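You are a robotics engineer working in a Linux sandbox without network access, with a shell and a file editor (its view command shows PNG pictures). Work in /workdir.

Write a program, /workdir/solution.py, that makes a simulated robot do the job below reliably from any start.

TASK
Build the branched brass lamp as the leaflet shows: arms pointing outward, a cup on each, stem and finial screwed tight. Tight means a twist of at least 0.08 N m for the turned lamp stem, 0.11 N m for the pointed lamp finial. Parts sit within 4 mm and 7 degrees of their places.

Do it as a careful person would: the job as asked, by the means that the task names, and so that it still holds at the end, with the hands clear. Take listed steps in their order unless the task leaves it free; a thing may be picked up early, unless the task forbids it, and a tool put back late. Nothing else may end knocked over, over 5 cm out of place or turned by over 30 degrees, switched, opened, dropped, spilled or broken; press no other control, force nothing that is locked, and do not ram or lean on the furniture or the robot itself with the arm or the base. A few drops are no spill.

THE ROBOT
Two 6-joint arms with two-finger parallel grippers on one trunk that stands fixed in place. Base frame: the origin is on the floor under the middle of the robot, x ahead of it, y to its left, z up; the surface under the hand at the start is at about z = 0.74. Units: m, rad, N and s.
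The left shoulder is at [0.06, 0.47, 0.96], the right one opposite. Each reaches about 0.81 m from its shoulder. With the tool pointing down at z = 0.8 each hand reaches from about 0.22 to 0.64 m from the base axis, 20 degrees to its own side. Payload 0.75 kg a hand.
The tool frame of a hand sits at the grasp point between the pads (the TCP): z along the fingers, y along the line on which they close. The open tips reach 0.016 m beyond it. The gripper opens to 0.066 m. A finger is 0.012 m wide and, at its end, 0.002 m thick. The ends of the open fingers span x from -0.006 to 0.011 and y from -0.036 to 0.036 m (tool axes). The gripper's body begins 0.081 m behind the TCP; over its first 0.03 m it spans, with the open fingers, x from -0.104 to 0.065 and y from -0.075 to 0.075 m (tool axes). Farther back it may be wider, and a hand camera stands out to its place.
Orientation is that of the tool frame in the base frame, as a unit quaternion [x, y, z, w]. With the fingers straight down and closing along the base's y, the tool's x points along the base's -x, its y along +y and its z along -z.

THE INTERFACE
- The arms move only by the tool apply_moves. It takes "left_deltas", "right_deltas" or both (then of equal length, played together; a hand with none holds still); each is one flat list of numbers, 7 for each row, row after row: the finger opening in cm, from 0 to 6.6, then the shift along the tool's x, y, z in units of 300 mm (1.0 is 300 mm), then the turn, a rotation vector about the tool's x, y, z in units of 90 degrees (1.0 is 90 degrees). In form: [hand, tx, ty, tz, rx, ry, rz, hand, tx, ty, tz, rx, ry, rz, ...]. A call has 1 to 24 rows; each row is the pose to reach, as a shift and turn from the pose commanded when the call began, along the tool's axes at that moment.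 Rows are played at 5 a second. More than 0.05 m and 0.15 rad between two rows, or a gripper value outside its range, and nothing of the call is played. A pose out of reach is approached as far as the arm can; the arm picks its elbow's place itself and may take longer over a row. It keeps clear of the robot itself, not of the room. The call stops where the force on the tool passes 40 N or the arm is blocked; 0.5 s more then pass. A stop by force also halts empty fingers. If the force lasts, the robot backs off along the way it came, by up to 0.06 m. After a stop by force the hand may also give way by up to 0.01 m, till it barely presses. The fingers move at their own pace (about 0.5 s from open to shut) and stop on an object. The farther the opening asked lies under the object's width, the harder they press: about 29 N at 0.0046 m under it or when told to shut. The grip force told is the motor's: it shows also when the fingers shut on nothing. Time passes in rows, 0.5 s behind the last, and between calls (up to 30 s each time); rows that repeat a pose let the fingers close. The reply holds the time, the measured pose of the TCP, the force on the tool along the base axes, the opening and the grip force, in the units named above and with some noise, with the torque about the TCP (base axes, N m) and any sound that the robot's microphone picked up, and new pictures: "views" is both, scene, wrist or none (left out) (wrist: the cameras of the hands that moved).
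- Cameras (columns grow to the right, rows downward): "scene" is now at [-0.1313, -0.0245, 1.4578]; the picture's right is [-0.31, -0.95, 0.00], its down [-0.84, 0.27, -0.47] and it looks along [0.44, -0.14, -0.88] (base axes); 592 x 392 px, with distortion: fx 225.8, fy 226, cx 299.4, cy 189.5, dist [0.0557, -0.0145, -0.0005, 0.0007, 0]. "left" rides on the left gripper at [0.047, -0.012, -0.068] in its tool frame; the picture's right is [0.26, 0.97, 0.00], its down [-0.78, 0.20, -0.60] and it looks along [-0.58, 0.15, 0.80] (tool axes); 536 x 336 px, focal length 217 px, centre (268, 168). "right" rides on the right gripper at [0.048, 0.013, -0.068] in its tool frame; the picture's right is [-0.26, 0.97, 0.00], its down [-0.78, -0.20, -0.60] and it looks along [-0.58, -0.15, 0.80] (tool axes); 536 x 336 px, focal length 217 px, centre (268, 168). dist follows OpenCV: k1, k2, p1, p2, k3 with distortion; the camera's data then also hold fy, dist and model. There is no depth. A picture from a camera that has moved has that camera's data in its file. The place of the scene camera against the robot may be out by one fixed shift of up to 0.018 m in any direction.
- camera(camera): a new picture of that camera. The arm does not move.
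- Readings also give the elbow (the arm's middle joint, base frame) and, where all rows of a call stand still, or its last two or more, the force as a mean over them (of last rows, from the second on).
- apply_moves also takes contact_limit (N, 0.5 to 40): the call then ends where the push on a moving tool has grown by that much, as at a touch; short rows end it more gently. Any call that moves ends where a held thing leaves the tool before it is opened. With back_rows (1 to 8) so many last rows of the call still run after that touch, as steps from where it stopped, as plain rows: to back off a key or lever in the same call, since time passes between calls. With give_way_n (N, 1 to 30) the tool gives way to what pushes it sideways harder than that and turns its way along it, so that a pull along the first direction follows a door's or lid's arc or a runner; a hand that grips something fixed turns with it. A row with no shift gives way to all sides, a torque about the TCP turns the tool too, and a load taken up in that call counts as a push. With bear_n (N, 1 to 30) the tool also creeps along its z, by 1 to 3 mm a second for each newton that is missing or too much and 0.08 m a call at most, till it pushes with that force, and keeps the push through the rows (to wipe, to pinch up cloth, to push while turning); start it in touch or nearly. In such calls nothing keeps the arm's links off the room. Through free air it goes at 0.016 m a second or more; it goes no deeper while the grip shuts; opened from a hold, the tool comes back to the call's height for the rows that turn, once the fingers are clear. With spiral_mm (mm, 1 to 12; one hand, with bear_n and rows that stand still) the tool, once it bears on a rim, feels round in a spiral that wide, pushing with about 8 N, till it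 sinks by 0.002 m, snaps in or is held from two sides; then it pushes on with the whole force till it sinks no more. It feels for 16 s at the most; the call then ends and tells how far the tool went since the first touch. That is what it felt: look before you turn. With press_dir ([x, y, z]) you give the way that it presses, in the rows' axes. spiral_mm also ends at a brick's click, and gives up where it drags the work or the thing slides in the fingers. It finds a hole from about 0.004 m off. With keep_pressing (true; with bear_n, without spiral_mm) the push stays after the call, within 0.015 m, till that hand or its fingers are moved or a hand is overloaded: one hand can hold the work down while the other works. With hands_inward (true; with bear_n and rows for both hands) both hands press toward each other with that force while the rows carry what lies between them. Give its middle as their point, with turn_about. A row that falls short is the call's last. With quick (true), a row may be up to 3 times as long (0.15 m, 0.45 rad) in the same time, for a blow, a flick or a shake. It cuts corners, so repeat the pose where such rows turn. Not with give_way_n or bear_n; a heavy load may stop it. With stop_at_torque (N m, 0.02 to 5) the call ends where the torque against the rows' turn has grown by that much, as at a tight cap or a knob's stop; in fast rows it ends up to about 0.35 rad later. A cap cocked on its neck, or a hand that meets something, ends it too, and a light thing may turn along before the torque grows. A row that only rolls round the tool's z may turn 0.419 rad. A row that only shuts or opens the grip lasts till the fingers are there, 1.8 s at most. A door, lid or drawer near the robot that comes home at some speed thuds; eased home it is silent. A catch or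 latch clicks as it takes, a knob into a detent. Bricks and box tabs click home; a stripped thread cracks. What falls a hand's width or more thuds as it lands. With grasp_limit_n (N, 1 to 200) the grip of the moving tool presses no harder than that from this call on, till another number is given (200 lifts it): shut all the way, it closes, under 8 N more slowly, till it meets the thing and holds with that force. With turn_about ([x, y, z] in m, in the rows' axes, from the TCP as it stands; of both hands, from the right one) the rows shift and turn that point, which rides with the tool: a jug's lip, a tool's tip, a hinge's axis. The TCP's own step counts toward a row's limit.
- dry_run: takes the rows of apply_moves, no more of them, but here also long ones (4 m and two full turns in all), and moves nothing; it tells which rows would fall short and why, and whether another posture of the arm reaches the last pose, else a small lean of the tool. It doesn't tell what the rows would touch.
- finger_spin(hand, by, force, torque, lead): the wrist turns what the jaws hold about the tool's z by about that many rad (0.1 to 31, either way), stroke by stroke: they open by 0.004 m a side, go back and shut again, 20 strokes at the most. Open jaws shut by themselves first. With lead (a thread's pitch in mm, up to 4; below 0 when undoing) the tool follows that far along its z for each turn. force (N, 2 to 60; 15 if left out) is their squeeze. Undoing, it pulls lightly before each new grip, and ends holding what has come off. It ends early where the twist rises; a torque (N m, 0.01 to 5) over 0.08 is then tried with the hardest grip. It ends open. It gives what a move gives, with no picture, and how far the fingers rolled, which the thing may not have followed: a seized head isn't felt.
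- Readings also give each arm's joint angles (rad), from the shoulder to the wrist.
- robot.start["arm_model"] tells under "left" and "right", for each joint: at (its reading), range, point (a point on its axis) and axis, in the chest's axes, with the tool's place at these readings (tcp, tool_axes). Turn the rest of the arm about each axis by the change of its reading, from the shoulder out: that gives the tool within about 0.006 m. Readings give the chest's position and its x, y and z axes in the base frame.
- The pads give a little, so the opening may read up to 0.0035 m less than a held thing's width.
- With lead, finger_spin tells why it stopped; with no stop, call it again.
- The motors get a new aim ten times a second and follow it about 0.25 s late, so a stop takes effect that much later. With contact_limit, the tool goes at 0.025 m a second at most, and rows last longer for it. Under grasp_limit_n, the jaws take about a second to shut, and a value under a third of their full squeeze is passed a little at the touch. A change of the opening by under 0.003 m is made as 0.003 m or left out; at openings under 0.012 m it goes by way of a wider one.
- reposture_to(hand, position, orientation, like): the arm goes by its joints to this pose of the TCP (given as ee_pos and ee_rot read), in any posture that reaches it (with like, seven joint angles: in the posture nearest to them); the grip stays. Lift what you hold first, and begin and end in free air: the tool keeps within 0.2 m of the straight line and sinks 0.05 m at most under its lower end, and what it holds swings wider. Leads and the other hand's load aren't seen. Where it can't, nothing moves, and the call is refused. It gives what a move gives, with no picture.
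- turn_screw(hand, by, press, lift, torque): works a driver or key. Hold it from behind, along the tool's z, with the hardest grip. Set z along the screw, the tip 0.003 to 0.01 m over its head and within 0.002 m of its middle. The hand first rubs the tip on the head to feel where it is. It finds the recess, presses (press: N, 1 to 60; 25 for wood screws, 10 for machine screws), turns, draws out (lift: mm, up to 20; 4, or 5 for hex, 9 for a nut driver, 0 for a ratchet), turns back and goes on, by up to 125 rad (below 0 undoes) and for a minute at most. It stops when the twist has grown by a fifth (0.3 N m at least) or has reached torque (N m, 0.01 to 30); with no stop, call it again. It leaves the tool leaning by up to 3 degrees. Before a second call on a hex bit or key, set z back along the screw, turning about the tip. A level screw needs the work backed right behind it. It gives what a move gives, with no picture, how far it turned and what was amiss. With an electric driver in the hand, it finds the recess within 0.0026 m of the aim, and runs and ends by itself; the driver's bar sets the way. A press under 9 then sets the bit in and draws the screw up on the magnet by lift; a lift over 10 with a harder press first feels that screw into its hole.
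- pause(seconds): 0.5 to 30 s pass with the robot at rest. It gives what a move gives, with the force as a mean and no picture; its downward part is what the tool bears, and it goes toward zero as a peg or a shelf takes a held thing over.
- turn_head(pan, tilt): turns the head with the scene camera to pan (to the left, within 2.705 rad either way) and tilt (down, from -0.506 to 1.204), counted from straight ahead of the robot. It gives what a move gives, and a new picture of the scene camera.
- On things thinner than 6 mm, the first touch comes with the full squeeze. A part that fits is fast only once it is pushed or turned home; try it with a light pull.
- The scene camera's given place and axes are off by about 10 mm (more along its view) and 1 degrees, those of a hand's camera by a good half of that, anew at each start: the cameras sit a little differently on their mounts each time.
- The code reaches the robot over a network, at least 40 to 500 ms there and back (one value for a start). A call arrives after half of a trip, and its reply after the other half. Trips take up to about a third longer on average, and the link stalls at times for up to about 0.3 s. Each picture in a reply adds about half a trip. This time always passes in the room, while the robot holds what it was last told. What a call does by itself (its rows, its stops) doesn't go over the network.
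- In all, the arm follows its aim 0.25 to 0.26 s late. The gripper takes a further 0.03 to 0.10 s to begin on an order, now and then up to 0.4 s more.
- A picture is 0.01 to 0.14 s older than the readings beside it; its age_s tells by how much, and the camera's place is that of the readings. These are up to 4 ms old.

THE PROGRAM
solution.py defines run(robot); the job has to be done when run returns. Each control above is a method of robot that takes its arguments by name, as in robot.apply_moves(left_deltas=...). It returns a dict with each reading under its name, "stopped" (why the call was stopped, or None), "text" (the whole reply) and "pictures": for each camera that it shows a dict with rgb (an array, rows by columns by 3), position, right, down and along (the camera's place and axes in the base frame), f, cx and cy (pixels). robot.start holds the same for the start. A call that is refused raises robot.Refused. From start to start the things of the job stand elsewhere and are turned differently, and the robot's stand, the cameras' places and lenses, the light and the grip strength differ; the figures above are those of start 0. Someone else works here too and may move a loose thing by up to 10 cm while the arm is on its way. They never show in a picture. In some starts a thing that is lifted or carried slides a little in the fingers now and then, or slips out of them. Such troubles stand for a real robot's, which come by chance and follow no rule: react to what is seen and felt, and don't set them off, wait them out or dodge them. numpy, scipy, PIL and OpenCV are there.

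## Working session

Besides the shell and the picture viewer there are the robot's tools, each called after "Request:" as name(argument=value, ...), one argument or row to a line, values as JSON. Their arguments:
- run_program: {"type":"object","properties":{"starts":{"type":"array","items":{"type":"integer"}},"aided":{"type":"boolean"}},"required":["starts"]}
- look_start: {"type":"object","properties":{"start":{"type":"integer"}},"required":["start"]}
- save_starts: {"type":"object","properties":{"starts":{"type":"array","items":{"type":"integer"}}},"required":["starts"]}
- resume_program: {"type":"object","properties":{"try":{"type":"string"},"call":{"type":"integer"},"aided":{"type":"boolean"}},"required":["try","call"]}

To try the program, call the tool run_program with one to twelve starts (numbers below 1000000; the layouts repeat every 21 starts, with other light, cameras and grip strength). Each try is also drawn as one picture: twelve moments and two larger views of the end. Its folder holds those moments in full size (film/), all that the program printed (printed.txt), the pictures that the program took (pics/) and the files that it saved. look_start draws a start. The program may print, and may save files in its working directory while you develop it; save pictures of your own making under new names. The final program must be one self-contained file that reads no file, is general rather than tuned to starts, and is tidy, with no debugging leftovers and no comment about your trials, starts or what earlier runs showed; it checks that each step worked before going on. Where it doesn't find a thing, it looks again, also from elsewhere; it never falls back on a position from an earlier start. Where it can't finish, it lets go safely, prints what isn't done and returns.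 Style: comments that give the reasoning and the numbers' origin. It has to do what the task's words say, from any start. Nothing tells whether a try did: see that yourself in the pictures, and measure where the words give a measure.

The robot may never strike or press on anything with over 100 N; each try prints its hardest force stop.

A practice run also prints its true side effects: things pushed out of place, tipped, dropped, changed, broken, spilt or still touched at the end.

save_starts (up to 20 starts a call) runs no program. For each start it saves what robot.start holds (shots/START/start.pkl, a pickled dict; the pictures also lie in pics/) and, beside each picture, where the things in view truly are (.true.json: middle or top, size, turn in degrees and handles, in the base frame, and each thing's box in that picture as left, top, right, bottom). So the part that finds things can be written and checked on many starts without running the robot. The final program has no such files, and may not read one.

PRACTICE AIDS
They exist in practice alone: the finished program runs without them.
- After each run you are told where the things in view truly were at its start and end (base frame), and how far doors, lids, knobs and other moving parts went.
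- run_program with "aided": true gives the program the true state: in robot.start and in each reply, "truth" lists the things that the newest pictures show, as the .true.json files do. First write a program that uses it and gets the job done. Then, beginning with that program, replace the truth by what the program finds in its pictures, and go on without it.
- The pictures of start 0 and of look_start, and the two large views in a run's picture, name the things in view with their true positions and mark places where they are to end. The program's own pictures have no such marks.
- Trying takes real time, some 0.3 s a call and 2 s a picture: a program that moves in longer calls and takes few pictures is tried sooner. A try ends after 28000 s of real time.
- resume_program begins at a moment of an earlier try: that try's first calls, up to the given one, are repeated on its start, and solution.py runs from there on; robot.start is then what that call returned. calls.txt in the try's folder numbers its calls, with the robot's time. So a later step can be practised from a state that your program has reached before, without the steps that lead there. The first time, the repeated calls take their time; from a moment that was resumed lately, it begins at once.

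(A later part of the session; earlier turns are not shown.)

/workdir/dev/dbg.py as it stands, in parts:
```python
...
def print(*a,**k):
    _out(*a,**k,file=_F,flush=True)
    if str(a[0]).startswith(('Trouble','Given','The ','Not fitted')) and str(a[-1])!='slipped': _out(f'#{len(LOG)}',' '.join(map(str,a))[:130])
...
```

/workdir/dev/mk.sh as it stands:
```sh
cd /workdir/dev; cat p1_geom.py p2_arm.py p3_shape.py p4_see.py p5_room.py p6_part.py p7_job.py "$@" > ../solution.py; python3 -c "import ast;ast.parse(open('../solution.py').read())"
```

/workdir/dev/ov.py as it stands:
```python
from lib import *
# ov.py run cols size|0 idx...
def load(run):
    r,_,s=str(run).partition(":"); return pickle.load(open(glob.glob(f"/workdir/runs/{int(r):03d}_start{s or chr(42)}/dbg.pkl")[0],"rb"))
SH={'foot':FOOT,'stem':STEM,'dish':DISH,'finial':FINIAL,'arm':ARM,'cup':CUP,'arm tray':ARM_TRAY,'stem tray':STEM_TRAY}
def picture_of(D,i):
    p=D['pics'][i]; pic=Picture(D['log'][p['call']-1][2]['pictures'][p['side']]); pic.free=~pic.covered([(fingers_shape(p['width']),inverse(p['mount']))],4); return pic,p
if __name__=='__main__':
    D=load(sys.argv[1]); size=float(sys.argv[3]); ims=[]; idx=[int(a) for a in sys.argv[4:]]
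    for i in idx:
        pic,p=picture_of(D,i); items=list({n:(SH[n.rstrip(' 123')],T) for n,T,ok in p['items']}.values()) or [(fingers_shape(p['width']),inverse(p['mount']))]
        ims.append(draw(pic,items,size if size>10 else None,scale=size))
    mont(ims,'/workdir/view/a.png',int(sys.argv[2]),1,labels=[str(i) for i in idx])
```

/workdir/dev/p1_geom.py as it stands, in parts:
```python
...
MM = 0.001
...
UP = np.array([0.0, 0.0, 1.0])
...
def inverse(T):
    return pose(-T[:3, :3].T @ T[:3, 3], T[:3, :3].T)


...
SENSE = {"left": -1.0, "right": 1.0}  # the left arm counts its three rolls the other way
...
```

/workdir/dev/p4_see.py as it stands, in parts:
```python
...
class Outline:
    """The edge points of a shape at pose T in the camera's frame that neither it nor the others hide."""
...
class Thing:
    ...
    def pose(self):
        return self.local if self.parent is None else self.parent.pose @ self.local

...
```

```bash
cd /workdir/dev; grep -n "insert dish" ../runs/041_start26/dbg.txt | head -2; awk '/insert dish/{on=1} on' ../runs/041_start26/dbg.txt | head -48 | cut -c1-150; echo; for s in 30 31 32 33 34 35; do echo == $s; awk '/insert dish/{on=1} on' ../runs/041_start$s/dbg.txt | head -8 | cut -c1-110; done; python3 ov.py 41:26 3 1 146 147 148 149 150 151
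```

```text
748:== #407 insert dish cpu77
779:== #424 insert dish cpu79
== #407 insert dish cpu77
#410 pic147 r t934 at[232.7  35.8 959.7] w20.5 F[-3.1, -10.0, -3.7] 
     check dish ok m0.94 n368 d[ 0.3 -0.1 -2.3 -0.4 -1.2 -1.4] err[ 4.8 -4.   1.2] tilt 3
     check foot NO m0.00 n0 d[0. 0. 0. 0. 0. 0.]
     check stem NO m0.00 n0 d[0. 0. 0. 0. 0. 0.]
     check arm 1 NO m0.00 n0 d[0. 0. 0. 0. 0. 0.]
     check arm 2 NO m0.00 n0 d[0. 0. 0. 0. 0. 0.]
     check arm 3 NO m0.00 n0 d[0. 0. 0. 0. 0. 0.]
== #410 find foot cpu77
#412 pic148 r t937 at[199.3 -35.6 970.1] w20.5 F[2.6, 8.8, -0.4] 
     check foot NO m0.00 n0 d[0. 0. 0. 0. 0. 0.]
     hunt foot NO m0.00 n0 d
#414 pic149 r t940 at[ 246.4 -101.1 1000.1] w20.5 F[3.2, 4.9, -1.0] 
     check foot NO m0.00 n0 d[0. 0. 0. 0. 0. 0.]
     hunt foot NO m0.00 n0 d
#416 pic150 r t946 at[ 142.1   -2.  1057.4] w20.5 F[0.0, -7.7, -4.3] 
     check foot NO m0.00 n0 d[0. 0. 0. 0. 0. 0.]
     hunt foot NO m0.00 n0 d
#419 pic151 r t954 at[324.4 -86.3 967.9] w20.5 F[-3.4, -4.1, -2.2] 
     check foot NO m0.00 n0 d[0. 0. 0. 0. 0. 0.]
     hunt foot NO m0.00 n0 d
#421 pic152 r t961 at[202.7 -40.2 973.6] w20.5 F[2.4, 6.6, -0.6] 
     check foot NO m0.00 n0 d[0. 0. 0. 0. 0. 0.]
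     hunt foot NO m0.00 n0 d
#423 pic153 r t964 at[ 230.3 -139.3 1081.1] w20.5 F[0.2, 1.1, -3.9] 
     check foot NO m0.00 n0 d[0. 0. 0. 0. 0. 0.]
     hunt foot NO m0.00 n0 d
== #423 recover cpu79
Trouble: the foot can't be found
== #424 deliver dish cpu79
   plan 1 -> right cost1 grip9 open34 lean 11/1 to seat [289.7   9.3 882.8] tilt0 cpu0.0
== #424 insert dish cpu79
#426 pic154 r t968 at[232.3  36.7 973. ] w20.5 F[-3.2, -10.3, -3.3] 
     check dish ok m0.94 n368 d[ 0.   0.  -0.1  0.1 -0.  -0.5] err[ 4.4 -3.3  1.4] tilt 1
     check foot NO m0.00 n0 d[0. 0. 0. 0. 0. 0.]
     check stem NO m0.00 n0 d[0. 0. 0. 0. 0. 0.]
     check arm 1 NO m0.00 n0 d[0. 0. 0. 0. 0. 0.]
     check arm 2 NO m0.00 n0 d[0. 0. 0. 0. 0. 0.]
     check arm 3 NO m0.00 n0 d[0. 0. 0. 0. 0. 0.]
== #426 find foot cpu79
#428 pic155 r t971 at[202.1 -36.3 972.4] w20.5 F[2.6, 8.9, -0.4] 
     check foot NO m0.00 n0 d[0. 0. 0. 0. 0. 0.]
     hunt foot NO m0.00 n0 d
#430 pic156 r t975 at[ 247.2 -100.4  999.6] w20.5 F[3.2, 6.6, -0.2] 
     check foot NO m0.00 n0 d[0. 0. 0. 0. 0. 0.]
     hunt foot NO m0.00 n0 d
#432 pic157 r t980 at[ 139.1   -1.  1059.4] w20.5 F[-0.6, -8.9, -5.1] 
     check foot NO m0.00 n0 d[0. 0. 0. 0. 0. 0.]

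== 30
== #372 insert dish cpu62
#374 pic138 r t819 at[231.   36.7 966.7] w20.3 F[-4.0, -10.4, -4.1] 
     check dish ok m0.93 n338 d[-0.2 -0.1 -0.1  0.1 -0.1  4.7] err[ 1.   1.2 -0.4] tilt 2
     check foot ok m1.00 n29 d[-0.5 -0.3 -1.6  0.1 -0.1  0. ] err[2.2 3.3 0.5] tilt 0 yaw1
     check stem NO m0.00 n0 d[0. 0. 0. 0. 0. 0.]
     check arm 1 ok m0.94 n21 d[-0.2  0.1 -0.6  0.2 -0.1  0.1] err[ 2.1  3.3 -0.4] tilt 2 SEAT[-0.  -0.1  0.1]
     check arm 2 NO m0.00 n0 d[0. 0. 0. 0. 0. 0.]
     check arm 3 ok m0.71 n24 d[-0.  -0.2 -0.3 -0.1  0.  -0. ] err[ 2.6  3.7 -0.4] tilt 2 SEAT[ 0.4 -0.1 -0.3]
== 31
== #368 insert dish cpu56
#371 pic131 r t914 at[228.8  35.2 963.3] w21.0 F[-3.4, -11.2, -4.1] 
     check dish ok m0.93 n332 d[-0.   0.  -0.1  0.1  0.1 -0. ] err[ 5.6 -1.4 -0.7] tilt 2
     check foot ok m1.00 n42 d[-0.5 -0.8 -2.2  0.1 -0.3 -0.1] err[ 7.4 -0.9  0.5] tilt 0 yaw-1
     check stem NO m0.00 n0 d[0. 0. 0. 0. 0. 0.]
     check arm 1 ok m0.96 n26 d[-0.3 -0.5 -0.7  0.1  0.1 -0.4] err[ 6.9 -1.6  0. ] tilt 2 SEAT[-0.   0.1  0.3]
     check arm 2 NO m0.00 n0 d[0. 0. 0. 0. 0. 0.]
     check arm 3 NO m0.00 n0 d[0. 0. 0. 0. 0. 0.]
== 32
== #365 insert dish cpu67
#367 pic131 r t816 at[232.4  32.5 963.9] w20.5 F[-4.8, -10.4, -4.8] 
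     check dish ok m0.91 n314 d[-0.  -0.  -0.   0.   0.1  0. ] err[-6.2 -4.4  2.1] tilt 2
     check foot ok m0.99 n67 d[-0.6 -0.6  0.5 -0.1 -0.3  0. ] err[-4.3 -2.3  0.6] tilt 0 yaw0
     check stem NO m0.00 n0 d[0. 0. 0. 0. 0. 0.]
     check arm 1 ok m0.89 n38 d[ 0.9 -0.1 -0.7 -0.   0.  -0.1] err[-4.3 -2.3 -0.2] tilt 2 SEAT[-0.3  0.  -0.1]
     check arm 2 NO m0.00 n0 d[0. 0. 0. 0. 0. 0.]
     check arm 3 NO m0.00 n0 d[0. 0. 0. 0. 0. 0.]
== 33
== #347 insert dish cpu54
#349 pic126 r t741 at[229.9  36.1 965.9] w21.4 F[-3.4, -10.0, -3.8] 
     check dish ok m0.91 n298 d[-0.  -0.  -0.1  0.1  0.2 -0. ] err[ 2.7 -2.6  0.4] tilt 2
     check foot ok m1.00 n64 d[-0.7  0.2 -1.6  0.  -0.3 -0.1] err[ 5.3 -1.6  0.9] tilt 0 yaw1
     check stem NO m0.00 n0 d[0. 0. 0. 0. 0. 0.]
     check arm 1 ok m0.94 n37 d[-0.  -0.6 -0.5  0.1 -0.1  0.2] err[ 4.8 -0.4  0.4] tilt 2 SEAT[-0.1 -0.  -0.1]
     check arm 2 NO m0.00 n0 d[0. 0. 0. 0. 0. 0.]
     check arm 3 NO m0.00 n0 d[0. 0. 0. 0. 0. 0.]
== 34
== #371 insert dish cpu61
#374 pic132 r t880 at[228.2  37.  961.1] w21.1 F[-1.7, -2.6, -1.3] 
     check dish ok m0.89 n370 d[-0.  -0.   0.1  0.   0.1 -0.1] err[-0.7 -1.   0.9] tilt 2
     check foot ok m1.00 n25 d[ 1.2 -0.7  0.2 -0.1 -0.1  0.1] err[-0.2  0.5  0.7] tilt 0 yaw-0
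     check stem NO m0.00 n0 d[0. 0. 0. 0. 0. 0.]
     check arm 1 ok m0.93 n21 d[-0.   0.6 -0.3 -0.2  0.1 -0.4] err[-0.5  0.3 -0.4] tilt 2 SEAT[-0.1  0.  -0.2]
     check arm 2 NO m0.00 n0 d[0. 0. 0. 0. 0. 0.]
     check arm 3 NO m0.00 n0 d[0. 0. 0. 0. 0. 0.]
== 35
== #357 insert dish cpu55
#359 pic129 r t850 at[224.8  21.7 961.9] w20.7 F[-3.7, -9.9, -4.8] 
     check dish ok m0.88 n272 d[-0.  -0.  -0.1  0.   0.1  0.1] err[-4.9 -3.7  1.6] tilt 2
     check foot ok m0.97 n79 d[ 0.1 -0.5  0.2 -0.1 -0.3  0.1] err[-3.  -1.5  0.7] tilt 0 yaw1
     check stem NO m0.00 n0 d[0. 0. 0. 0. 0. 0.]
     check arm 1 ok m0.94 n44 d[-0.2 -0.4 -0.2  0.1 -0.2  0.5] err[-3.1 -1.9 -0.4] tilt 2 SEAT[-0.1  0.  -0.2]
     check arm 2 NO m0.00 n0 d[0. 0. 0. 0. 0. 0.]
     check arm 3 ok m0.78 n29 d[-0.2  0.4 -0.9  0.2  0.   0. ] err[-2.6 -0.8 -0.4] tilt 2 SEAT[ 0.4 -0.  -0.4]
```

View /workdir/view/a.png

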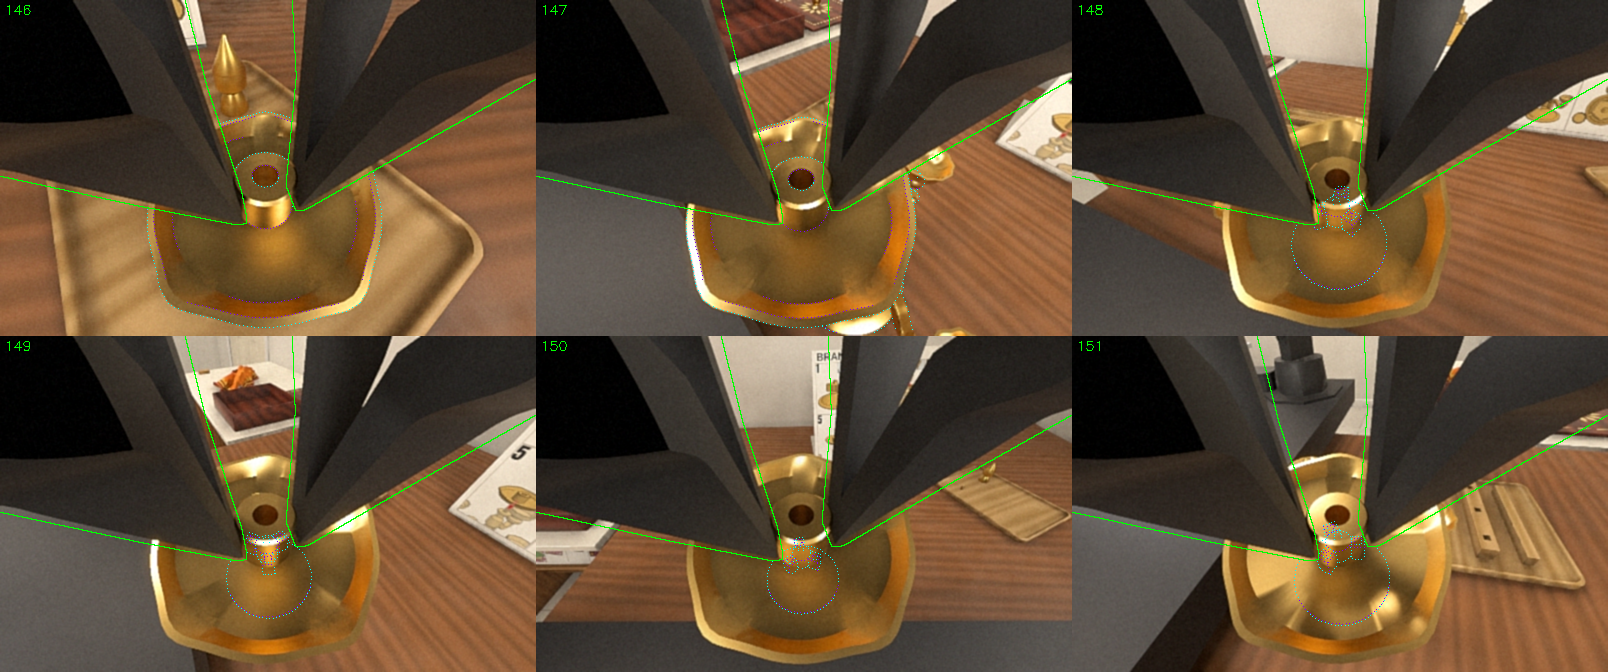

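```bash
cd /workdir/dev; cat p4_see.py
```

```text
# ----------------------------------------------------------------------------
# Fitting shapes to a hand camera's picture
# ----------------------------------------------------------------------------

def evened(rgb):
    """The picture with its grain smoothed away, and sharpened if the lens is soft. That shows at the darkest things' edges:
    smoothed by 0.7 pixels they are 2.3 times as steep as smoothed by 2 with a sharp lens, and 1.65 times with a blur of a pixel."""
    def steepness(image):
        return cv2.dilate(np.hypot(*(cv2.Sobel(image.mean(2), cv2.CV_32F, *order) for order in ((1, 0), (0, 1)))), np.ones((3, 3)))

    soft = cv2.GaussianBlur(rgb, (0, 0), 0.7)
    fine, coarse = steepness(soft), steepness(cv2.GaussianBlur(rgb, (0, 0), 2))
    coarse *= cv2.erode(soft.mean(2), np.ones((9, 9))) <= np.percentile(soft.mean(2), 20)
    edges = coarse >= np.percentile(coarse, 97)
    lack = np.clip(2.1 - np.median(fine[edges] / (coarse[edges] + 1e-6)), 0, 0.7)
    return np.maximum(soft + float(2.5 * lack) * (soft - cv2.GaussianBlur(soft, (0, 0), 1)), 0)


class Picture:
    """A picture, prepared for finding edges. `free` marks what the fingers don't cover."""

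    def __init__(self, shot):
        self.focal, self.centre = shot["f"], np.array([shot["cx"], shot["cy"]]) - 0.5
        self.soft = evened(shot["rgb"].astype(np.float32))
        self.free = np.ones(self.soft.shape[:2], bool)
        # Ratios of colours hardly change with the light. Yellowness reads under 0.08 on the table,
        # 0.1 to 0.25 on the trays and 0.3 to 0.5 on brass; the fingers are dark and not reddish.
        red, green, blue = np.log(self.soft + 12).transpose(2, 0, 1)
        yellow = self.yellow = 2 * green - red - blue
        light = self.soft.mean(2)
        self.features = np.stack([np.sqrt(light + 4) / 8, 1.2 * yellow, 0.6 * (blue - red)], -1)
        self.tints = {"brass": np.clip((yellow - 0.18) / 0.24, 0, 1), "wood": np.clip((yellow - 0.05) / 0.1, 0, 1),
                      "dark": np.clip((0.45 - red + blue) / 0.2, 0, 1) * np.clip((140 - light) / 40, 0, 1)}
        # How strongly an edge runs in each of 8 directions, once sharp and once spread for coarse searches.
        dx, dy = (cv2.Sobel(self.features, cv2.CV_32F, *order) / 8 for order in ((1, 0), (0, 1)))
        across = [np.linalg.norm(dx * float(np.cos(a)) + dy * float(np.sin(a)), axis=2) for a in np.arange(8) * np.pi / 8]
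        ridges = [np.clip((across[k] - across[k - 4] - 0.008) / 0.04, 0, 1) for k in range(8)]
        self.ridges = [np.array([cv2.GaussianBlur(cv2.dilate(r, np.ones((wide, wide))), (0, 0), blur) for r in ridges])
                       for wide, blur in ((1, 0.8), (3, 2.0))]

    def project(self, points):
        return points[..., :2] / np.maximum(points[..., 2:], 4 * MM) * self.focal + self.centre

    def cells(self, pixels):
        """Row and column of each pixel, and whether it is in the picture and not covered."""
        rows, columns = self.free.shape
        u, v = np.moveaxis(np.rint(pixels).astype(int), -1, 0)
        cell = np.clip(v, 0, rows - 1), np.clip(u, 0, columns - 1)
        return cell, (u > 2) & (u < columns - 3) & (v > 2) & (v < rows - 3) & self.free[cell]

    def covered(self, shapes, margin):
        """The pixels that these (shape, pose in the camera's frame) cover."""
        mask = np.zeros(self.free.shape, np.uint8)
        for shape, T in shapes:
            for rings in shape.stacks:
                points = carry(T, rings.reshape(-1, 3))
                if points[:, 2].max() > 10 * MM:
                    cv2.fillConvexPoly(mask, cv2.convexHull(np.rint(self.project(points)).astype(np.int32)), 1)
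        return cv2.dilate(mask, np.ones((2 * margin + 1,) * 2)) > 0

    def seek(self, pixels, normals, reach):
        """How far along its normal the best edge lies from each pixel, and how clear that edge is (0 to 1)."""
        steps = np.arange(-reach - 2, reach + 2.1, 0.5)
        beside = np.array([-1, 0, 1])[:, None] * (normals[:, ::-1] * [1, -1])[:, None, None]
        grid = (pixels[:, None, None] + steps[:, None, None] * normals[:, None, None] + beside).astype(np.float32)

        def change(image):
            values = cv2.remap(image, grid.reshape(len(grid), -1, 2), None, cv2.INTER_LINEAR, borderMode=cv2.BORDER_REPLICATE)
            values = values.reshape(*grid.shape[:3], 3).mean(2)
            return values[:, 2:] - values[:, :-2]

        steps, each = steps[1:-1], np.arange(len(pixels))
        slope = np.linalg.norm(change(self.features), axis=2)
        peaks = (slope[:, 3:-3] >= slope[:, 2:-4]) & (slope[:, 3:-3] > slope[:, 4:-2])
        merit = np.minimum(slope[:, 3:-3], 0.15) * peaks * np.exp(-0.5 * (steps[3:-3] / (0.6 * reach)) ** 2)
        k = merit.argmax(1) + 3
        clear = np.clip((slope[each, k] - 0.02) / 0.06, 0, 1) * (merit.max(1) > 0)
        # Logarithms pull an edge toward its dark side, so its exact place is taken from the plain colours.
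        near = change(self.soft)[each[:, None], k[:, None] + np.arange(-3, 4)]
        near = (near * unit(near[:, 3:4])).sum(2)
        j = near[:, 1:-1].argmax(1) + 1
        a, b, c = near[each, j - 1], near[each, j], near[each, j + 1]
        return steps[k + j - 3] + np.clip(0.25 * (a - c) / np.minimum(a - 2 * b + c, -1e-9), -0.5, 0.5), clear


class Outline:
    """The edge points of a shape at pose T in the camera's frame that neither it nor the others hide."""

    def __init__(self, picture, shape, T, others):
        points, along, outward, rim = shape.contour(inverse(T)[:3, 3], 3 / picture.focal)
        seen = picture.cells(picture.project(carry(T, points)))[1] & (carry(T, points)[:, 2] > 20 * MM)
        if shape.tint == "dark":
            seen &= rim & (points[:, 2] > -19 * MM)
        for other, U in ((shape, T), *others):
            seen[seen] = ~other.hides(inverse(U)[:3, 3], carry(inverse(U) @ T, points[seen]))
        self.picture, self.shape, self.T = picture, shape, T
        self.points, self.rim = points[seen], rim[seen]
        ahead = carry(T, self.points)
        plane = np.cross(ahead, along[seen] @ T[:3, :3].T)
        plane *= np.where((plane @ T[:3, :3] * outward[seen]).sum(1) < 0, -1, 1)[:, None]
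        plane /= np.linalg.norm(plane[:, :2], axis=1, keepdims=True) + 1e-15
        self.pixels, self.normals = picture.project(ahead), plane[:, :2]
        # By how many pixels each point crosses its edge for a shift and turn of the shape in its own frame.
        pull = plane @ T[:3, :3] * picture.focal / ahead[:, 2:]
        self.slopes = np.c_[pull, np.cross(self.points, pull) * [1, 1, shape.period > 0]]

    def scores(self, twists, coarse):
        """How well the outline, moved by each twist, lies on edges with the shape's colour on their inner side."""
        some = slice(None, None, len(self.points) // 130 + 1)
        points, normals, picture = self.points[some], self.normals[some], self.picture
        turns = twists[:, None, 3:] * [1, 1, self.shape.period > 0]
        pixels = picture.project(carry(self.T, points + twists[:, None, :3] + np.cross(turns, points)))
        cell, free = picture.cells(pixels)
        direction = np.rint(np.arctan2(normals[:, 1], normals[:, 0]) / np.pi * 8).astype(int) % 8
        inner, outer = (picture.tints[self.shape.tint][picture.cells(pixels + side * (2 + 2 * coarse) * normals)[0]]
                        for side in (-1, 1))
        return ((picture.ridges[int(coarse)][(direction, *cell)] + (inner - outer) * self.rim[some]) * free).mean(1)


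class Fit:
    """Where a shape is in a picture, given a guess T with covariance `doubt` (in the shape's frame).
    `match` is the share of its outline that lies on edges; `weight` and `pull` are the curvature and
    slope of the misfit at the found pose."""

    def __init__(self, picture, shape, T, doubt, others=(), seed=0):
        self.T, self.match, self.count = T, 0.0, 0
        line = Outline(picture, shape, T, others)
        if len(line.points) < 20:
            return
        self.T = T @ twist(self.search(line, doubt, seed))
        prior = np.linalg.inv(4 * doubt + 1e-9 * np.eye(6))
        for reach in (4, 3, 2, 2):
            line = Outline(picture, shape, self.T, others)
            if len(line.points) < 20:
                return
            gaps, clear = picture.seek(line.pixels, line.normals, reach)
            # Blur and glare swell or shrink a whole silhouette by some 0.3 pixels: a seventh unknown.
            slopes, step = np.c_[line.slopes, line.rim], np.zeros(7)
            known = np.pad(prior, (0, 1)) + np.diag([0] * 6 + [1 / 0.3**2])
            astray = np.r_[prior @ untwist(inverse(T) @ self.T), 0]
            for _ in range(5):
                trust = clear / (1 + ((gaps - slopes @ step) / (0.3 * reach)) ** 2)
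                # Neighbouring points err alike, so an outline counts as 60 points of 0.7 pixels at most.
                # A tray's wall has faint edges some 2 pixels apart, which are easily taken for each other.
                trust *= min(1, 60 / (trust.sum() + 1e-9)) / (2.5 if shape.tint == "wood" else 0.7) ** 2
                weight, pull = slopes.T * trust @ slopes, slopes.T * trust @ gaps
                step = np.linalg.solve(weight + known, pull - astray)
            self.T = self.T @ twist(step[:6])
        swell = weight[:6, 6] / (weight[6, 6] + known[6, 6])
        self.weight = weight[:6, :6] - np.outer(swell, weight[6, :6])
        self.pull = pull[:6] - swell * pull[6] - self.weight @ step[:6]
        self.match = np.mean(clear * (abs(gaps - slopes @ step) < 1))
        self.count = len(line.points)

    @staticmethod
    def search(line, doubt, seed):
        """Tries twists drawn from the doubt, then ever closer round the best ones."""
        values, axes = np.linalg.eigh(doubt)
        spread = axes * np.sqrt(np.maximum(values, 0))
        pixels = np.sqrt(np.mean(np.sum((line.slopes @ spread) ** 2, 1)))
        chance, best, scale = np.random.default_rng(seed), np.zeros((1, 6)), 1.3
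        while pixels * scale > 0.6:
            tried = np.r_[best, best[np.arange(1200) % len(best)] + scale * chance.normal(size=(1200, 6))]
            merit = line.scores(tried @ spread.T, pixels * scale > 3) - 0.004 * (tried**2).sum(1)
            best, scale = tried[np.argsort(-merit)[:10]], scale * 0.45
        return spread @ best[0]


# Brass matches 0.65 to 1 of its outline, a tray with its faint edges 0.45 to 0.85, and bare table under 0.3.
MATCHED = {"brass": 0.6, "wood": 0.43, "dark": 0.45}
FAINT = 0.47  # brass that lies on its side mirrors the wood round it; this is enough where the colour agrees too
FOUND = 0.6  # a wide search has more chances to err, so it asks this much even of a tray
SURE = 0.78  # no wrong pose matches as well as this


def best_fit(picture, shape, T, doubt, others):
    """A fit that isn't sure is tried again. The foot, a cup or the dish matches fairly at any turn, so other turns are tried too."""
    fit = Fit(picture, shape, T, doubt, others)
    for seed in (1, 2, 3):
        if fit.count and fit.match < SURE:
            fit = max(fit, Fit(picture, shape, T, doubt, others, seed), key=lambda fit: fit.match)
    if 0 < shape.period < np.pi and 0.3 < fit.match < SURE and fit.count > (50 if shape.round else 120):
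        other = max((Fit(picture, shape, fit.T @ upright([0, 0, 0], yaw), spread(1, 1, 0.5, 4), others)
                     for yaw in np.arange(-shape.period / 2, shape.period / 2, 10 * DEG)), key=lambda fit: fit.match)
        if other.match > max(fit.match + 0.06, FOUND):
            return other
    return fit


def placed(points, poses):
    return points @ np.swapaxes(poses[..., :3, :3], -1, -2) + poses[..., None, :3, 3]


def distinct(shape, poses, merit, count):
    """The best few poses with a merit above 0 that differ from each other."""
    marks, chosen = placed(shape.cloud[:12] * (UP if shape.round else 1), poses), []
    while len(chosen) < count and merit.max() > 0:
        chosen.append(merit.argmax())
        merit[np.linalg.norm(marks - marks[chosen[-1]], axis=2).max(1) < 0.3 * shape.radius] = 0
    return poses[chosen]


def standing_out(picture, shape, poses, others):
    """For each pose in the camera's frame, by how much more of the shape's colour lies on it than on the table round it:
    0.6 to 0.9 at a tray's true pose. Pixels that other things account for are left out."""
    def coloured(points):
        cell, free = picture.cells(picture.project(placed(points, poses)))
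        return (tint[cell] * free).sum(1) / (free.sum(1) + 3), free.mean(1)

    tint = picture.tints[shape.tint] * ~picture.covered(others, 1)
    wider = shape.cloud * [1.25, 1.25, 0]
    (inside, seen), (outside, _) = map(coloured, (shape.marks, wider[cKDTree(shape.cloud * [1, 1, 0]).query(wider)[0] > 8 * MM][:40]))
    return (inside - outside) * (seen > 0.55)


class View:
    """A picture with its camera's pose and the known things in it. `evidence` is 1 on brass that none
    of these accounts for and -1 where there is no brass; it is about 0 where a part could be hidden."""

    def __init__(self, picture, camera, others):
        self.picture, self.back, self.others = picture, inverse(camera), others
        yellow = cv2.morphologyEx(picture.yellow, cv2.MORPH_CLOSE, np.ones((5, 5)))  # fills in the glare
        halfway = np.where(picture.covered([o for o in others if o[0].tint == "wood"], 4), 0.3, 0.24)
        self.evidence = cv2.GaussianBlur(np.clip((yellow - halfway) / 0.11, -1, 1), (0, 0), 1)
        explained = picture.covered([o for o in others if o[0].tint == "brass"], 2)
        self.evidence[explained] = np.minimum(self.evidence[explained], 0.1)

    def project(self, points):
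        return self.picture.project(carry(self.back, points))

    def support(self, points):
        cell, free = self.picture.cells(self.project(points))
        return self.evidence[cell] * free

    def stray(self, spots, reach, chance):
        """Some pixels of stray brass within reach of these spots, and the pixels to a metre there."""
        scale = self.picture.focal / np.linalg.norm(carry(self.back, spots), axis=1).mean()
        pixels = np.argwhere((self.evidence > 0.4) & self.picture.free)[:, ::-1]
        pixels = pixels[cKDTree(self.project(spots)).query(pixels)[0] < reach * scale]
        return chance.permutation(pixels)[:32].astype(np.float32), scale

    def fit(self, shape, T):
        return Fit(self.picture, shape, self.back @ T, along_own_axes(T, spread(2, 2, 4, 4)), self.others)


def strewn_poses(views, shape, middle, farthest, count):
    """Poses in the room, within 0.2 m of the middle, short of x = farthest and turned any way, at which the shape lies on
    stray brass in all views and covers it: random ones round the likeliest spots, of which the best climb to their peaks."""
    def support(points):
        return np.mean([view.support(points) for view in views], 0) * (points[..., 0] < farthest)

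    def merits(poses):
        points = placed(shape.marks, poses)
        merit = support(points).mean(-1) - np.maximum(TABLE - 2 * MM - points[..., 2].min(-1), 0) / (20 * MM)
        for view, (pixels, scale) in zip(views, strays):
            seen = view.project(points).astype(np.float32)
            apart = ((seen**2).sum(-1, keepdims=True) - 2 * seen @ pixels.T).min(-2) + (pixels**2).sum(1)
            merit += (1 / (1 + apart / (shape.radius / 7 * scale) ** 2)).sum(-1) / (len(pixels) + 3) / len(views) * 1.5
        return merit

    chance = np.random.default_rng(0)
    spots = np.c_[middle[:2] + chance.uniform(-0.2, 0.2, (400000, 2)), TABLE + 0.22 * chance.random(400000) ** 2]
    likely = support(spots)
    spots = spots[np.argsort(-likely)[:min(300, (likely > 0.3).sum())]]
    if len(spots) < 5:
        return []
    strays = [view.stray(spots[:100], shape.radius, chance) for view in views]
    poses = np.tile(np.eye(4), (20000, 1, 1))
    poses[:, :3, :3] = Rotation.from_quat(chance.normal(size=(len(poses), 4))).as_matrix()
    poses[:, :3, 3] = chance.choice(spots, len(poses)) - placed(chance.choice(shape.cloud, (len(poses), 1)), poses)[:, 0]
    poses[::2, 2, 3] += TABLE + 2 * MM - placed(shape.marks, poses[::2])[..., 2].min(-1)  # most things end on the table
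    poses = poses[np.argsort(-merits(poses))[:200]]
    for scale in 0.82 ** np.arange(12):
        steps = np.tile(np.eye(4), (20, len(poses), 1, 1))
        moves = chance.normal(size=(19, len(poses), 6)) * scale
        steps[1:, :, :3, :3] = turn(moves[..., 3:].reshape(-1, 3) * 18 * DEG).reshape(19, -1, 3, 3)
        steps[1:, :, :3, 3] = moves[..., :3] * 4 * MM
        tried = poses @ pose(shape.middle) @ steps @ pose(-shape.middle)
        poses = tried[merits(tried).argmax(0), np.arange(len(poses))]
    return [onto_edges(views, shape, T, chance) for T in distinct(shape, poses, merits(poses), count)]


def onto_edges(views, shape, T, chance):
    """Moves a pose by some millimetres and degrees, till its outlines lie on edges in all views together."""
    for scale in (1, 0.6, 0.3):
        lines = [Outline(view.picture, shape, view.back @ T, view.others) for view in views]
        lines, best = [line for line in lines if len(line.points) >= 20], np.zeros((1, 6))
        for finer in (1, 0.5) if lines else ():
            moves = chance.normal(size=(300, 6)) * np.repeat([2 * MM, 6 * DEG], 3) * scale * finer * [1, 1, 1, 1, 1, not shape.round]
            moves[:, :3] -= np.cross(moves[:, 3:], shape.middle)
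            tried = np.r_[best, best[np.arange(300) % len(best)] + moves]
            best = tried[np.argsort(-sum(line.scores(tried, scale * finer > 0.4) for line in lines))[:5]]
        T = T @ twist(best[0])
    return T


def judged(views, shape, T):
    """How well the views show the shape near T, by edges and by colour, and its pose in the view that shows it best."""
    fits = [view.fit(shape, T) for view in views]
    edges = sum(fit.match * fit.count for fit in fits) / (sum(fit.count for fit in fits) + 30)
    colour = np.mean([view.support(carry(T, shape.cloud)) for view in views])
    view, fit = max(zip(views, fits), key=lambda pair: pair[1].match * pair[1].count)
    return edges + 0.3 * colour, inverse(view.back) @ fit.T


# ----------------------------------------------------------------------------
# What is known of the scene: one Kalman filter over the arms' errors and the things' poses
# ----------------------------------------------------------------------------

def adjoint(T):
    """Carries a small shift and turn from T's frame to its parent's."""
    R = T[:3, :3]
    return np.block([[R, np.cross(T[:3, 3], R.T).T], [np.zeros((3, 3)), R]])


def spread(level, height, tilt, yaw):
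    """The covariance of a pose along the room's axes, from deviations in mm and degrees."""
    return np.diag(np.r_[np.array([level, level, height]) * MM, np.array([tilt, tilt, yaw]) * DEG] ** 2)


def standing(level, yaw):
    """The same for a thing that stands flat on the table."""
    return spread(level, 0.3, 0.2, yaw)


def along_own_axes(T, doubt):
    axes = np.kron(np.eye(2), T[:3, :3])
    return axes.T @ doubt @ axes


class Thing:
    """It rests in the room (parent None), on another thing or in a hand; `local` is its pose there, if known."""

    def __init__(self, name, shape):
        self.name, self.shape = name, shape
        self.parent = self.local = self.slots = None

    @property
    def pose(self):
        return self.local if self.parent is None else self.parent.pose @ self.local

    @property
    def place(self):
        return self.pose[:3, 3]

    def rides_on(self, other):
        return self.parent is other or isinstance(self.parent, Thing) and self.parent.rides_on(other)

    @property
    def known(self):
        return self.local is not None and (not isinstance(self.parent, Thing) or self.parent.known)


JOINT_DOUBT = np.array([2, 1.5, 1.5, 3.5, 2.5, 3.5]) * DEG  # fixed offsets; the tool is told to be 2 to 6 degrees off
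FLEX_DOUBT = np.array([0.1, 0.12, 0.12, 0.25, 0.25, 0.25]) * DEG  # what changes with posture and load
MOUNT_DOUBT = np.r_[np.array([3.5, 3.5, 7]) * MM, np.full(3, 0.4 * DEG)]  # a camera on its hand


class Scene:
    """For each arm the state holds joint offsets, flex and the camera's mount; for each thing, its pose."""

    def __init__(self, arms, things):
        self.arms, self.things = arms, things
        blocks = np.arange(18 * len(arms) + 6 * len(things)).reshape(-1, 6)
        self.doubt = np.zeros((blocks.size,) * 2)
        for arm, slots in zip(arms, blocks.reshape(-1, 3, 6)):
            arm.slots = slots
            self.doubt[slots.ravel(), slots.ravel()] = np.r_[JOINT_DOUBT, FLEX_DOUBT, MOUNT_DOUBT] ** 2
        for thing, slots in zip(things, blocks[3 * len(arms):]):
            thing.slots = slots

    def put(self, thing, parent, T, doubt):
        """Forgets where the thing was, and takes it to be at T (in the room) with this doubt."""
        thing.parent, thing.local = parent, T if parent is None else inverse(parent.pose) @ T
        self.doubt[thing.slots] = self.doubt[:, thing.slots] = 0
        self.loosen(thing, doubt)

    def loosen(self, thing, doubt):
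        self.doubt[np.ix_(thing.slots, thing.slots)] += along_own_axes(thing.pose, doubt)

    def sway(self, node):
        """How a hand or thing moves in the room when the state changes."""
        if isinstance(node, Arm):
            moves = np.zeros((6, len(self.doubt)))
            moves[:, node.slots[0]] = moves[:, node.slots[1]] = adjoint(node.pose) @ jacobian(node.side, node.reading + node.offset)
            return moves
        moves = np.zeros((6, len(self.doubt))) if node.parent is None else self.sway(node.parent)
        moves[:, node.slots] += adjoint(node.pose)
        return moves

    def expected(self, arm, node):
        """The pose in this arm's camera, and how it moves in its own frame when the state changes."""
        camera, moves = arm.pose @ arm.mount, self.sway(node) - self.sway(arm)
        moves[:, arm.slots[2]] -= adjoint(camera)
        return inverse(camera) @ node.pose, adjoint(inverse(node.pose)) @ moves

    def shift(self, change):
        for arm in self.arms:
            offset, flex, mount = change[arm.slots]
            arm.offset, arm.flex, arm.mount = arm.offset + offset + flex, arm.flex + flex, arm.mount @ twist(mount)
        for thing in self.known():
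            thing.local = thing.local @ twist(change[thing.slots])

    def learn(self, arm, node, fit):
        """Takes a fit into the state. First errors are large, so the step is linearised three times."""
        total = np.zeros(len(self.doubt))
        for _ in range(3):
            T, moves = self.expected(arm, node)
            gain = self.doubt @ moves.T @ np.linalg.inv(np.eye(6) + fit.weight @ moves @ self.doubt @ moves.T)
            wanted = gain @ (fit.weight @ (untwist(inverse(T) @ fit.T) + moves @ total) + fit.pull)
            self.shift(wanted - total)
            total = wanted
        self.doubt = self.doubt - gain @ fit.weight @ moves @ self.doubt
        self.doubt = (self.doubt + self.doubt.T) / 2

    def known(self):
        return [thing for thing in self.things if thing.known]

    def around(self, arm, but=None, at=None):
        """The other things in this arm's camera; were that one `at` another pose, its load would be there too."""
        back = inverse(arm.pose @ arm.mount)
        return [(thing.shape, (at @ inverse(but.pose) if at is not None and thing.rides_on(but) else back) @ thing.pose)
                for thing in self.known() if thing is not but]

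    def unsettle(self):
        """After trouble, a tenth of the first doubt about the arms comes back, so that a wrong fit can wear off."""
        for arm in self.arms:
            self.doubt[arm.slots.ravel(), arm.slots.ravel()] += (0.1 * np.r_[JOINT_DOUBT, FLEX_DOUBT, MOUNT_DOUBT]) ** 2

    def picture(self, arm, calibrate=False):
        """A new picture. With `calibrate`, the open fingers in it tell how the camera sits on the hand."""
        picture = Picture(arm.snap())
        # Flex found in one posture says ever less about others: it fades over about a radian of travel.
        kept, slots = np.exp(-np.linalg.norm(arm.reading - arm.last_seen)), arm.slots[1]
        arm.last_seen, arm.offset, arm.flex = arm.reading, arm.offset - (1 - kept) * arm.flex, kept * arm.flex
        self.doubt[slots] *= kept
        self.doubt[:, slots] *= kept
        self.doubt[slots, slots] += (1 - kept**2) * FLEX_DOUBT**2
        fingers = fingers_shape(arm.width)
        if calibrate:
            T, moves = self.expected(arm, arm)
            fit = Fit(picture, fingers, T, moves @ self.doubt @ moves.T)
            if fit.match < MATCHED["dark"]:
                raise Trouble(f"the {arm.side} camera doesn't make out its fingers")
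            self.learn(arm, arm, fit)
        picture.free = ~picture.covered([(fingers, inverse(arm.mount))], 4)
        return picture

    def check(self, arm, picture, thing, leeways=(np.zeros((6, 6)),)):
        """If the picture shows the thing about where it is believed to be, learns from it and gives the match, else 0.
        It may have moved: `leeways` are ever wider doubts about that, and a wider one has to give a better match."""
        T, moves = self.expected(arm, thing)
        others, found = self.around(arm, thing), []
        for k, leeway in enumerate(along_own_axes(thing.pose, leeway) for leeway in leeways):
            doubt = moves @ self.doubt @ moves.T + leeway + spread(0.5, 0.5, 0.3, 0.3)
            fit = best_fit(picture, thing.shape, T, doubt, others)
            if fit.match < MATCHED[thing.shape.tint] and not (fit.match > FAINT and View(
                    picture, np.eye(4), others * (thing.parent is not arm)).support(carry(fit.T, thing.shape.cloud)).mean() > 0.4):
                continue
            step = untwist(inverse(T) @ fit.T)
            turned_by = spread(0, 0, 0, step[5] / DEG * (thing.shape.period < np.pi and abs(step[5]) > 4 * DEG))
            # The fit's own doubt counts too, since a picture says little about some directions.
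            if step @ np.linalg.solve(doubt + turned_by + np.linalg.inv(fit.weight + np.linalg.inv(4 * doubt)), step) < 6**2:
                found.append((fit.match - 0.04 * k, fit, leeway + turned_by))
                if fit.match > 0.7 or thing.shape.tint != "brass":
                    break
        if not found:
            return 0
        _, fit, leeway = max(found, key=lambda each: each[0])
        self.doubt[np.ix_(thing.slots, thing.slots)] += leeway
        self.learn(arm, thing, fit)
        return fit.match

    def hunt(self, arm, picture, thing, poses):
        """Looks for a thing that stands on the table near all these poses; if it is found, it is put there."""
        camera, tried = arm.pose @ arm.mount, []
        apart = [(other.shape, inverse(camera) @ other.pose) for other in self.known() if other is not thing and not other.rides_on(thing)]
        poses = inverse(camera) @ poses
        for T in distinct(thing.shape, poses, standing_out(picture, thing.shape, poses, apart) - 0.15, 6):
            # The arm's errors tilt the table and change its height, which slides the thing along the line of sight.
            U = camera @ T
            moves = adjoint(pose(-U[:3, 3])) @ self.sway(arm)
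            unsure = np.diag(moves @ self.doubt @ moves.T + standing(0, 0))
            sight = np.r_[(U - camera)[:3, 3] / (U - camera)[2, 3], 0, 0, 0]
            wide = along_own_axes(U, spread(5, 0, 0, 7) + np.diag(unsure * [0, 0, 0, 1, 1, 0]) + np.outer(sight, sight) * unsure[2])
            fit = Fit(picture, thing.shape, T, wide, self.around(arm, thing, T))
            tried.append((fit.match * fit.count / (fit.count + 20), T, wide))
        fits = [(best_fit(picture, thing.shape, T, wide, self.around(arm, thing, T)), T)
                for _, T, wide in sorted(tried, key=lambda t: -t[0])[:3]]
        fit, T = max(fits, key=lambda found: found[0].match * found[0].count / (found[0].count + 20), default=(None, None))
        if fit is None or fit.match < MATCHED[thing.shape.tint] or (
                fit.match < FOUND and standing_out(picture, thing.shape, fit.T[None], apart)[0] < 0.5):
            return False
        self.put(thing, None, camera @ T @ upright([0, 0, 0], untwist(inverse(T) @ fit.T)[5]), standing(50, 30))
        self.learn(arm, thing, fit)
        return True
```

```bash
cd /workdir/dev; sh mk.sh; cat > t19.py <<'E'
from ov import *
for run,i in (("41:26",147),("41:30",138),("41:34",132),("41:35",129)):
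    D=load(run); pic,p=picture_of(D,i); K=p['known']; cam=p['cam']; hand=cam@inverse(p['mount'])
    print(run,'hand',(hand[:3,3]*1e3).round(),'x',hand[:3,0].round(2),'y',hand[:3,1].round(2),'z',hand[:3,2].round(2),'foot',(K['foot'][:3,3]*1e3).round())
    for dz in (0,):
      for dx in (-30,0,20,40,60):
        row=[]
        for dy in (-160,-130,-20,0,20,40):
            sh=pose((hand[:3,0]*dx+hand[:3,1]*dy*SENSE['right']+UP*dz)*MM)
            back=inverse(sh@cam); items={n:(SH[n.rstrip(' 123')],back@(sh@T if n=='dish' else T)) for n,T in K.items()}
            cnt=[len(Outline(pic,*items[n],[v for m,v in items.items() if m!=n]).points) for n in ('foot','stem','arm 1','arm 2','arm 3')]
            row.append('%3d/%2d/%2d,%2d,%2d'%tuple(cnt))
        print('  dx',dx,' | '.join(row))
    del D
E
python3 t19.py; grep -n "SENSE *=" p*.py
```

```text
41:26 hand [233.  36. 960.] x [-0.44 -0.9   0.01] y [-0.9   0.44 -0.03] z [ 0.02 -0.03 -1.  ] foot [290.  10. 740.]
  dx -30  49/21/ 0,22,24 |  30/50/ 0,42, 5 |  14/13/18, 0, 0 |  23/53/26, 0,16 |  39/90/30, 0,35 |  68/107/33, 0,47
  dx 0  60/111/10,12, 7 |  33/63/18,36, 0 |   5/ 0/ 9, 0, 0 |  15/ 4/14, 0, 3 |  33/43/26, 0,23 |  47/83/48, 0,28
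  dx 20  62/104/31,26, 0 |  27/47/12,46, 0 |   0/ 0/ 4, 0, 0 |   0/ 0/ 9, 0, 1 |   0/14/30, 0, 1 |  12/62/52, 0, 6
  dx 40  62/98/44,35, 0 |  34/22/ 5,48, 0 |   0/ 0/ 0, 0, 0 |   0/ 0/ 1, 0, 0 |   0/ 0/17, 0, 0 |   1/16/41, 0, 0
  dx 60  45/45/38,40, 0 |  19/ 1/ 0,34, 0 |   0/ 0/ 0, 0, 0 |   0/ 0/ 0, 0, 0 |   0/ 0/ 2, 0, 0 |   0/ 0/22, 0, 0
41:30 hand [231.  37. 967.] x [-0.45 -0.89 -0.  ] y [-0.89  0.45 -0.03] z [ 0.03 -0.01 -1.  ] foot [288.   7. 740.]
  dx -30  50/23/ 0,47,28 |  45/47/ 0,44,14 |  34/44/21, 0,12 |  48/70/26, 0,32 |  51/90/23, 0,31 |  71/101/29, 4,32
  dx 0  78/101/ 9,31,21 |  42/79/18,31, 0 |  21/ 0/14, 0, 2 |  27/ 5/21, 0,22 |  48/37/29, 0,10 |  58/73/43, 0,14
  dx 20  80/101/27,15,11 |  45/57/30,33, 0 |  22/ 0/ 8, 0, 1 |  24/ 0/13, 0,17 |  27/21/28, 0,22 |  30/66/42, 0, 9
  dx 40  79/98/38,17, 0 |  53/26/29,33, 0 |   0/ 0/ 4, 0, 0 |   0/ 0/ 3, 0, 6 |   0/ 2/13, 0,14 |  12/20/27, 0,16
  dx 60  78/52/46,21, 0 |  32/ 1/17,10, 0 |   0/ 0/ 0, 0, 0 |   0/ 0/ 0, 0, 0 |   0/ 0/ 2, 0, 0 |   0/ 0/ 9, 0, 0
41:34 hand [228.  37. 961.] x [-0.39 -0.92  0.02] y [-0.92  0.39 -0.02] z [ 0.01 -0.02 -1.  ] foot [288.  12. 740.]
  dx -30  57/25/ 0,45,29 |  34/55/ 0,43, 8 |  27/33/24, 0, 5 |  43/70/30, 0,23 |  46/95/32, 0,35 |  77/113/37, 3,40
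  dx 0  64/110/12,18,12 |  43/71/19,33, 0 |   9/ 0/13, 0, 0 |  26/ 0/21, 0, 8 |  34/35/31, 0, 9 |  57/78/53, 0,16
  dx 20  63/98/31,15, 0 |  27/32/19,36, 0 |   0/ 0/ 5, 0, 0 |   3/ 0/14, 0, 7 |  16/15/31, 0,13 |  23/57/48, 0,10
  dx 40  59/87/45,27, 0 |  33/11/16,37, 0 |   0/ 0/ 0, 0, 0 |   0/ 0/ 0, 0, 0 |   0/ 1/14, 0, 0 |   3/23/37, 0, 8
  dx 60  52/39/32,34, 0 |  10/ 0/ 0,24, 0 |   0/ 0/ 0, 0, 0 |   0/ 0/ 0, 0, 0 |   0/ 0/ 3, 0, 0 |   0/ 0/21, 0, 0
41:35 hand [225.  22. 962.] x [-0.28 -0.96  0.02] y [-0.96  0.28 -0.03] z [ 0.02 -0.03 -1.  ] foot [288.   5. 740.]
  dx -30  89/74/ 0,33,43 |  92/90/ 9,37,29 |  99/78/29, 6,34 | 108/96/33, 8,28 | 117/99/34,16,24 | 130/95/38,21,22
  dx 0 130/95/23,21,30 | 106/94/28,35,20 |  79/ 0/37, 0,10 |  80/ 6/45, 0,27 |  93/60/48, 0,15 |  88/81/57, 0,10
  dx 20 137/94/36,24,23 | 129/94/41,45, 0 |  48/ 0/15, 0, 6 |  51/ 0/20, 0,25 |  55/27/32, 0,24 |  63/65/53, 0,16
  dx 40 145/95/44,28,21 |  90/62/38,47, 0 |  19/ 0/ 0, 0, 3 |  26/ 0/ 3, 0,11 |  30/ 5/13, 0,22 |  42/25/32, 0,21
  dx 60 122/86/38,33,15 |  69/37/33,48, 0 |   0/ 0/ 0, 0, 0 |   0/ 0/ 0, 0, 0 |   5/ 0/ 4, 0, 0 |  16/ 2/15, 0,10
p1_geom.py:92:SENSE = {"left": -1.0, "right": 1.0}  # the left arm counts its three rolls the other way
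```

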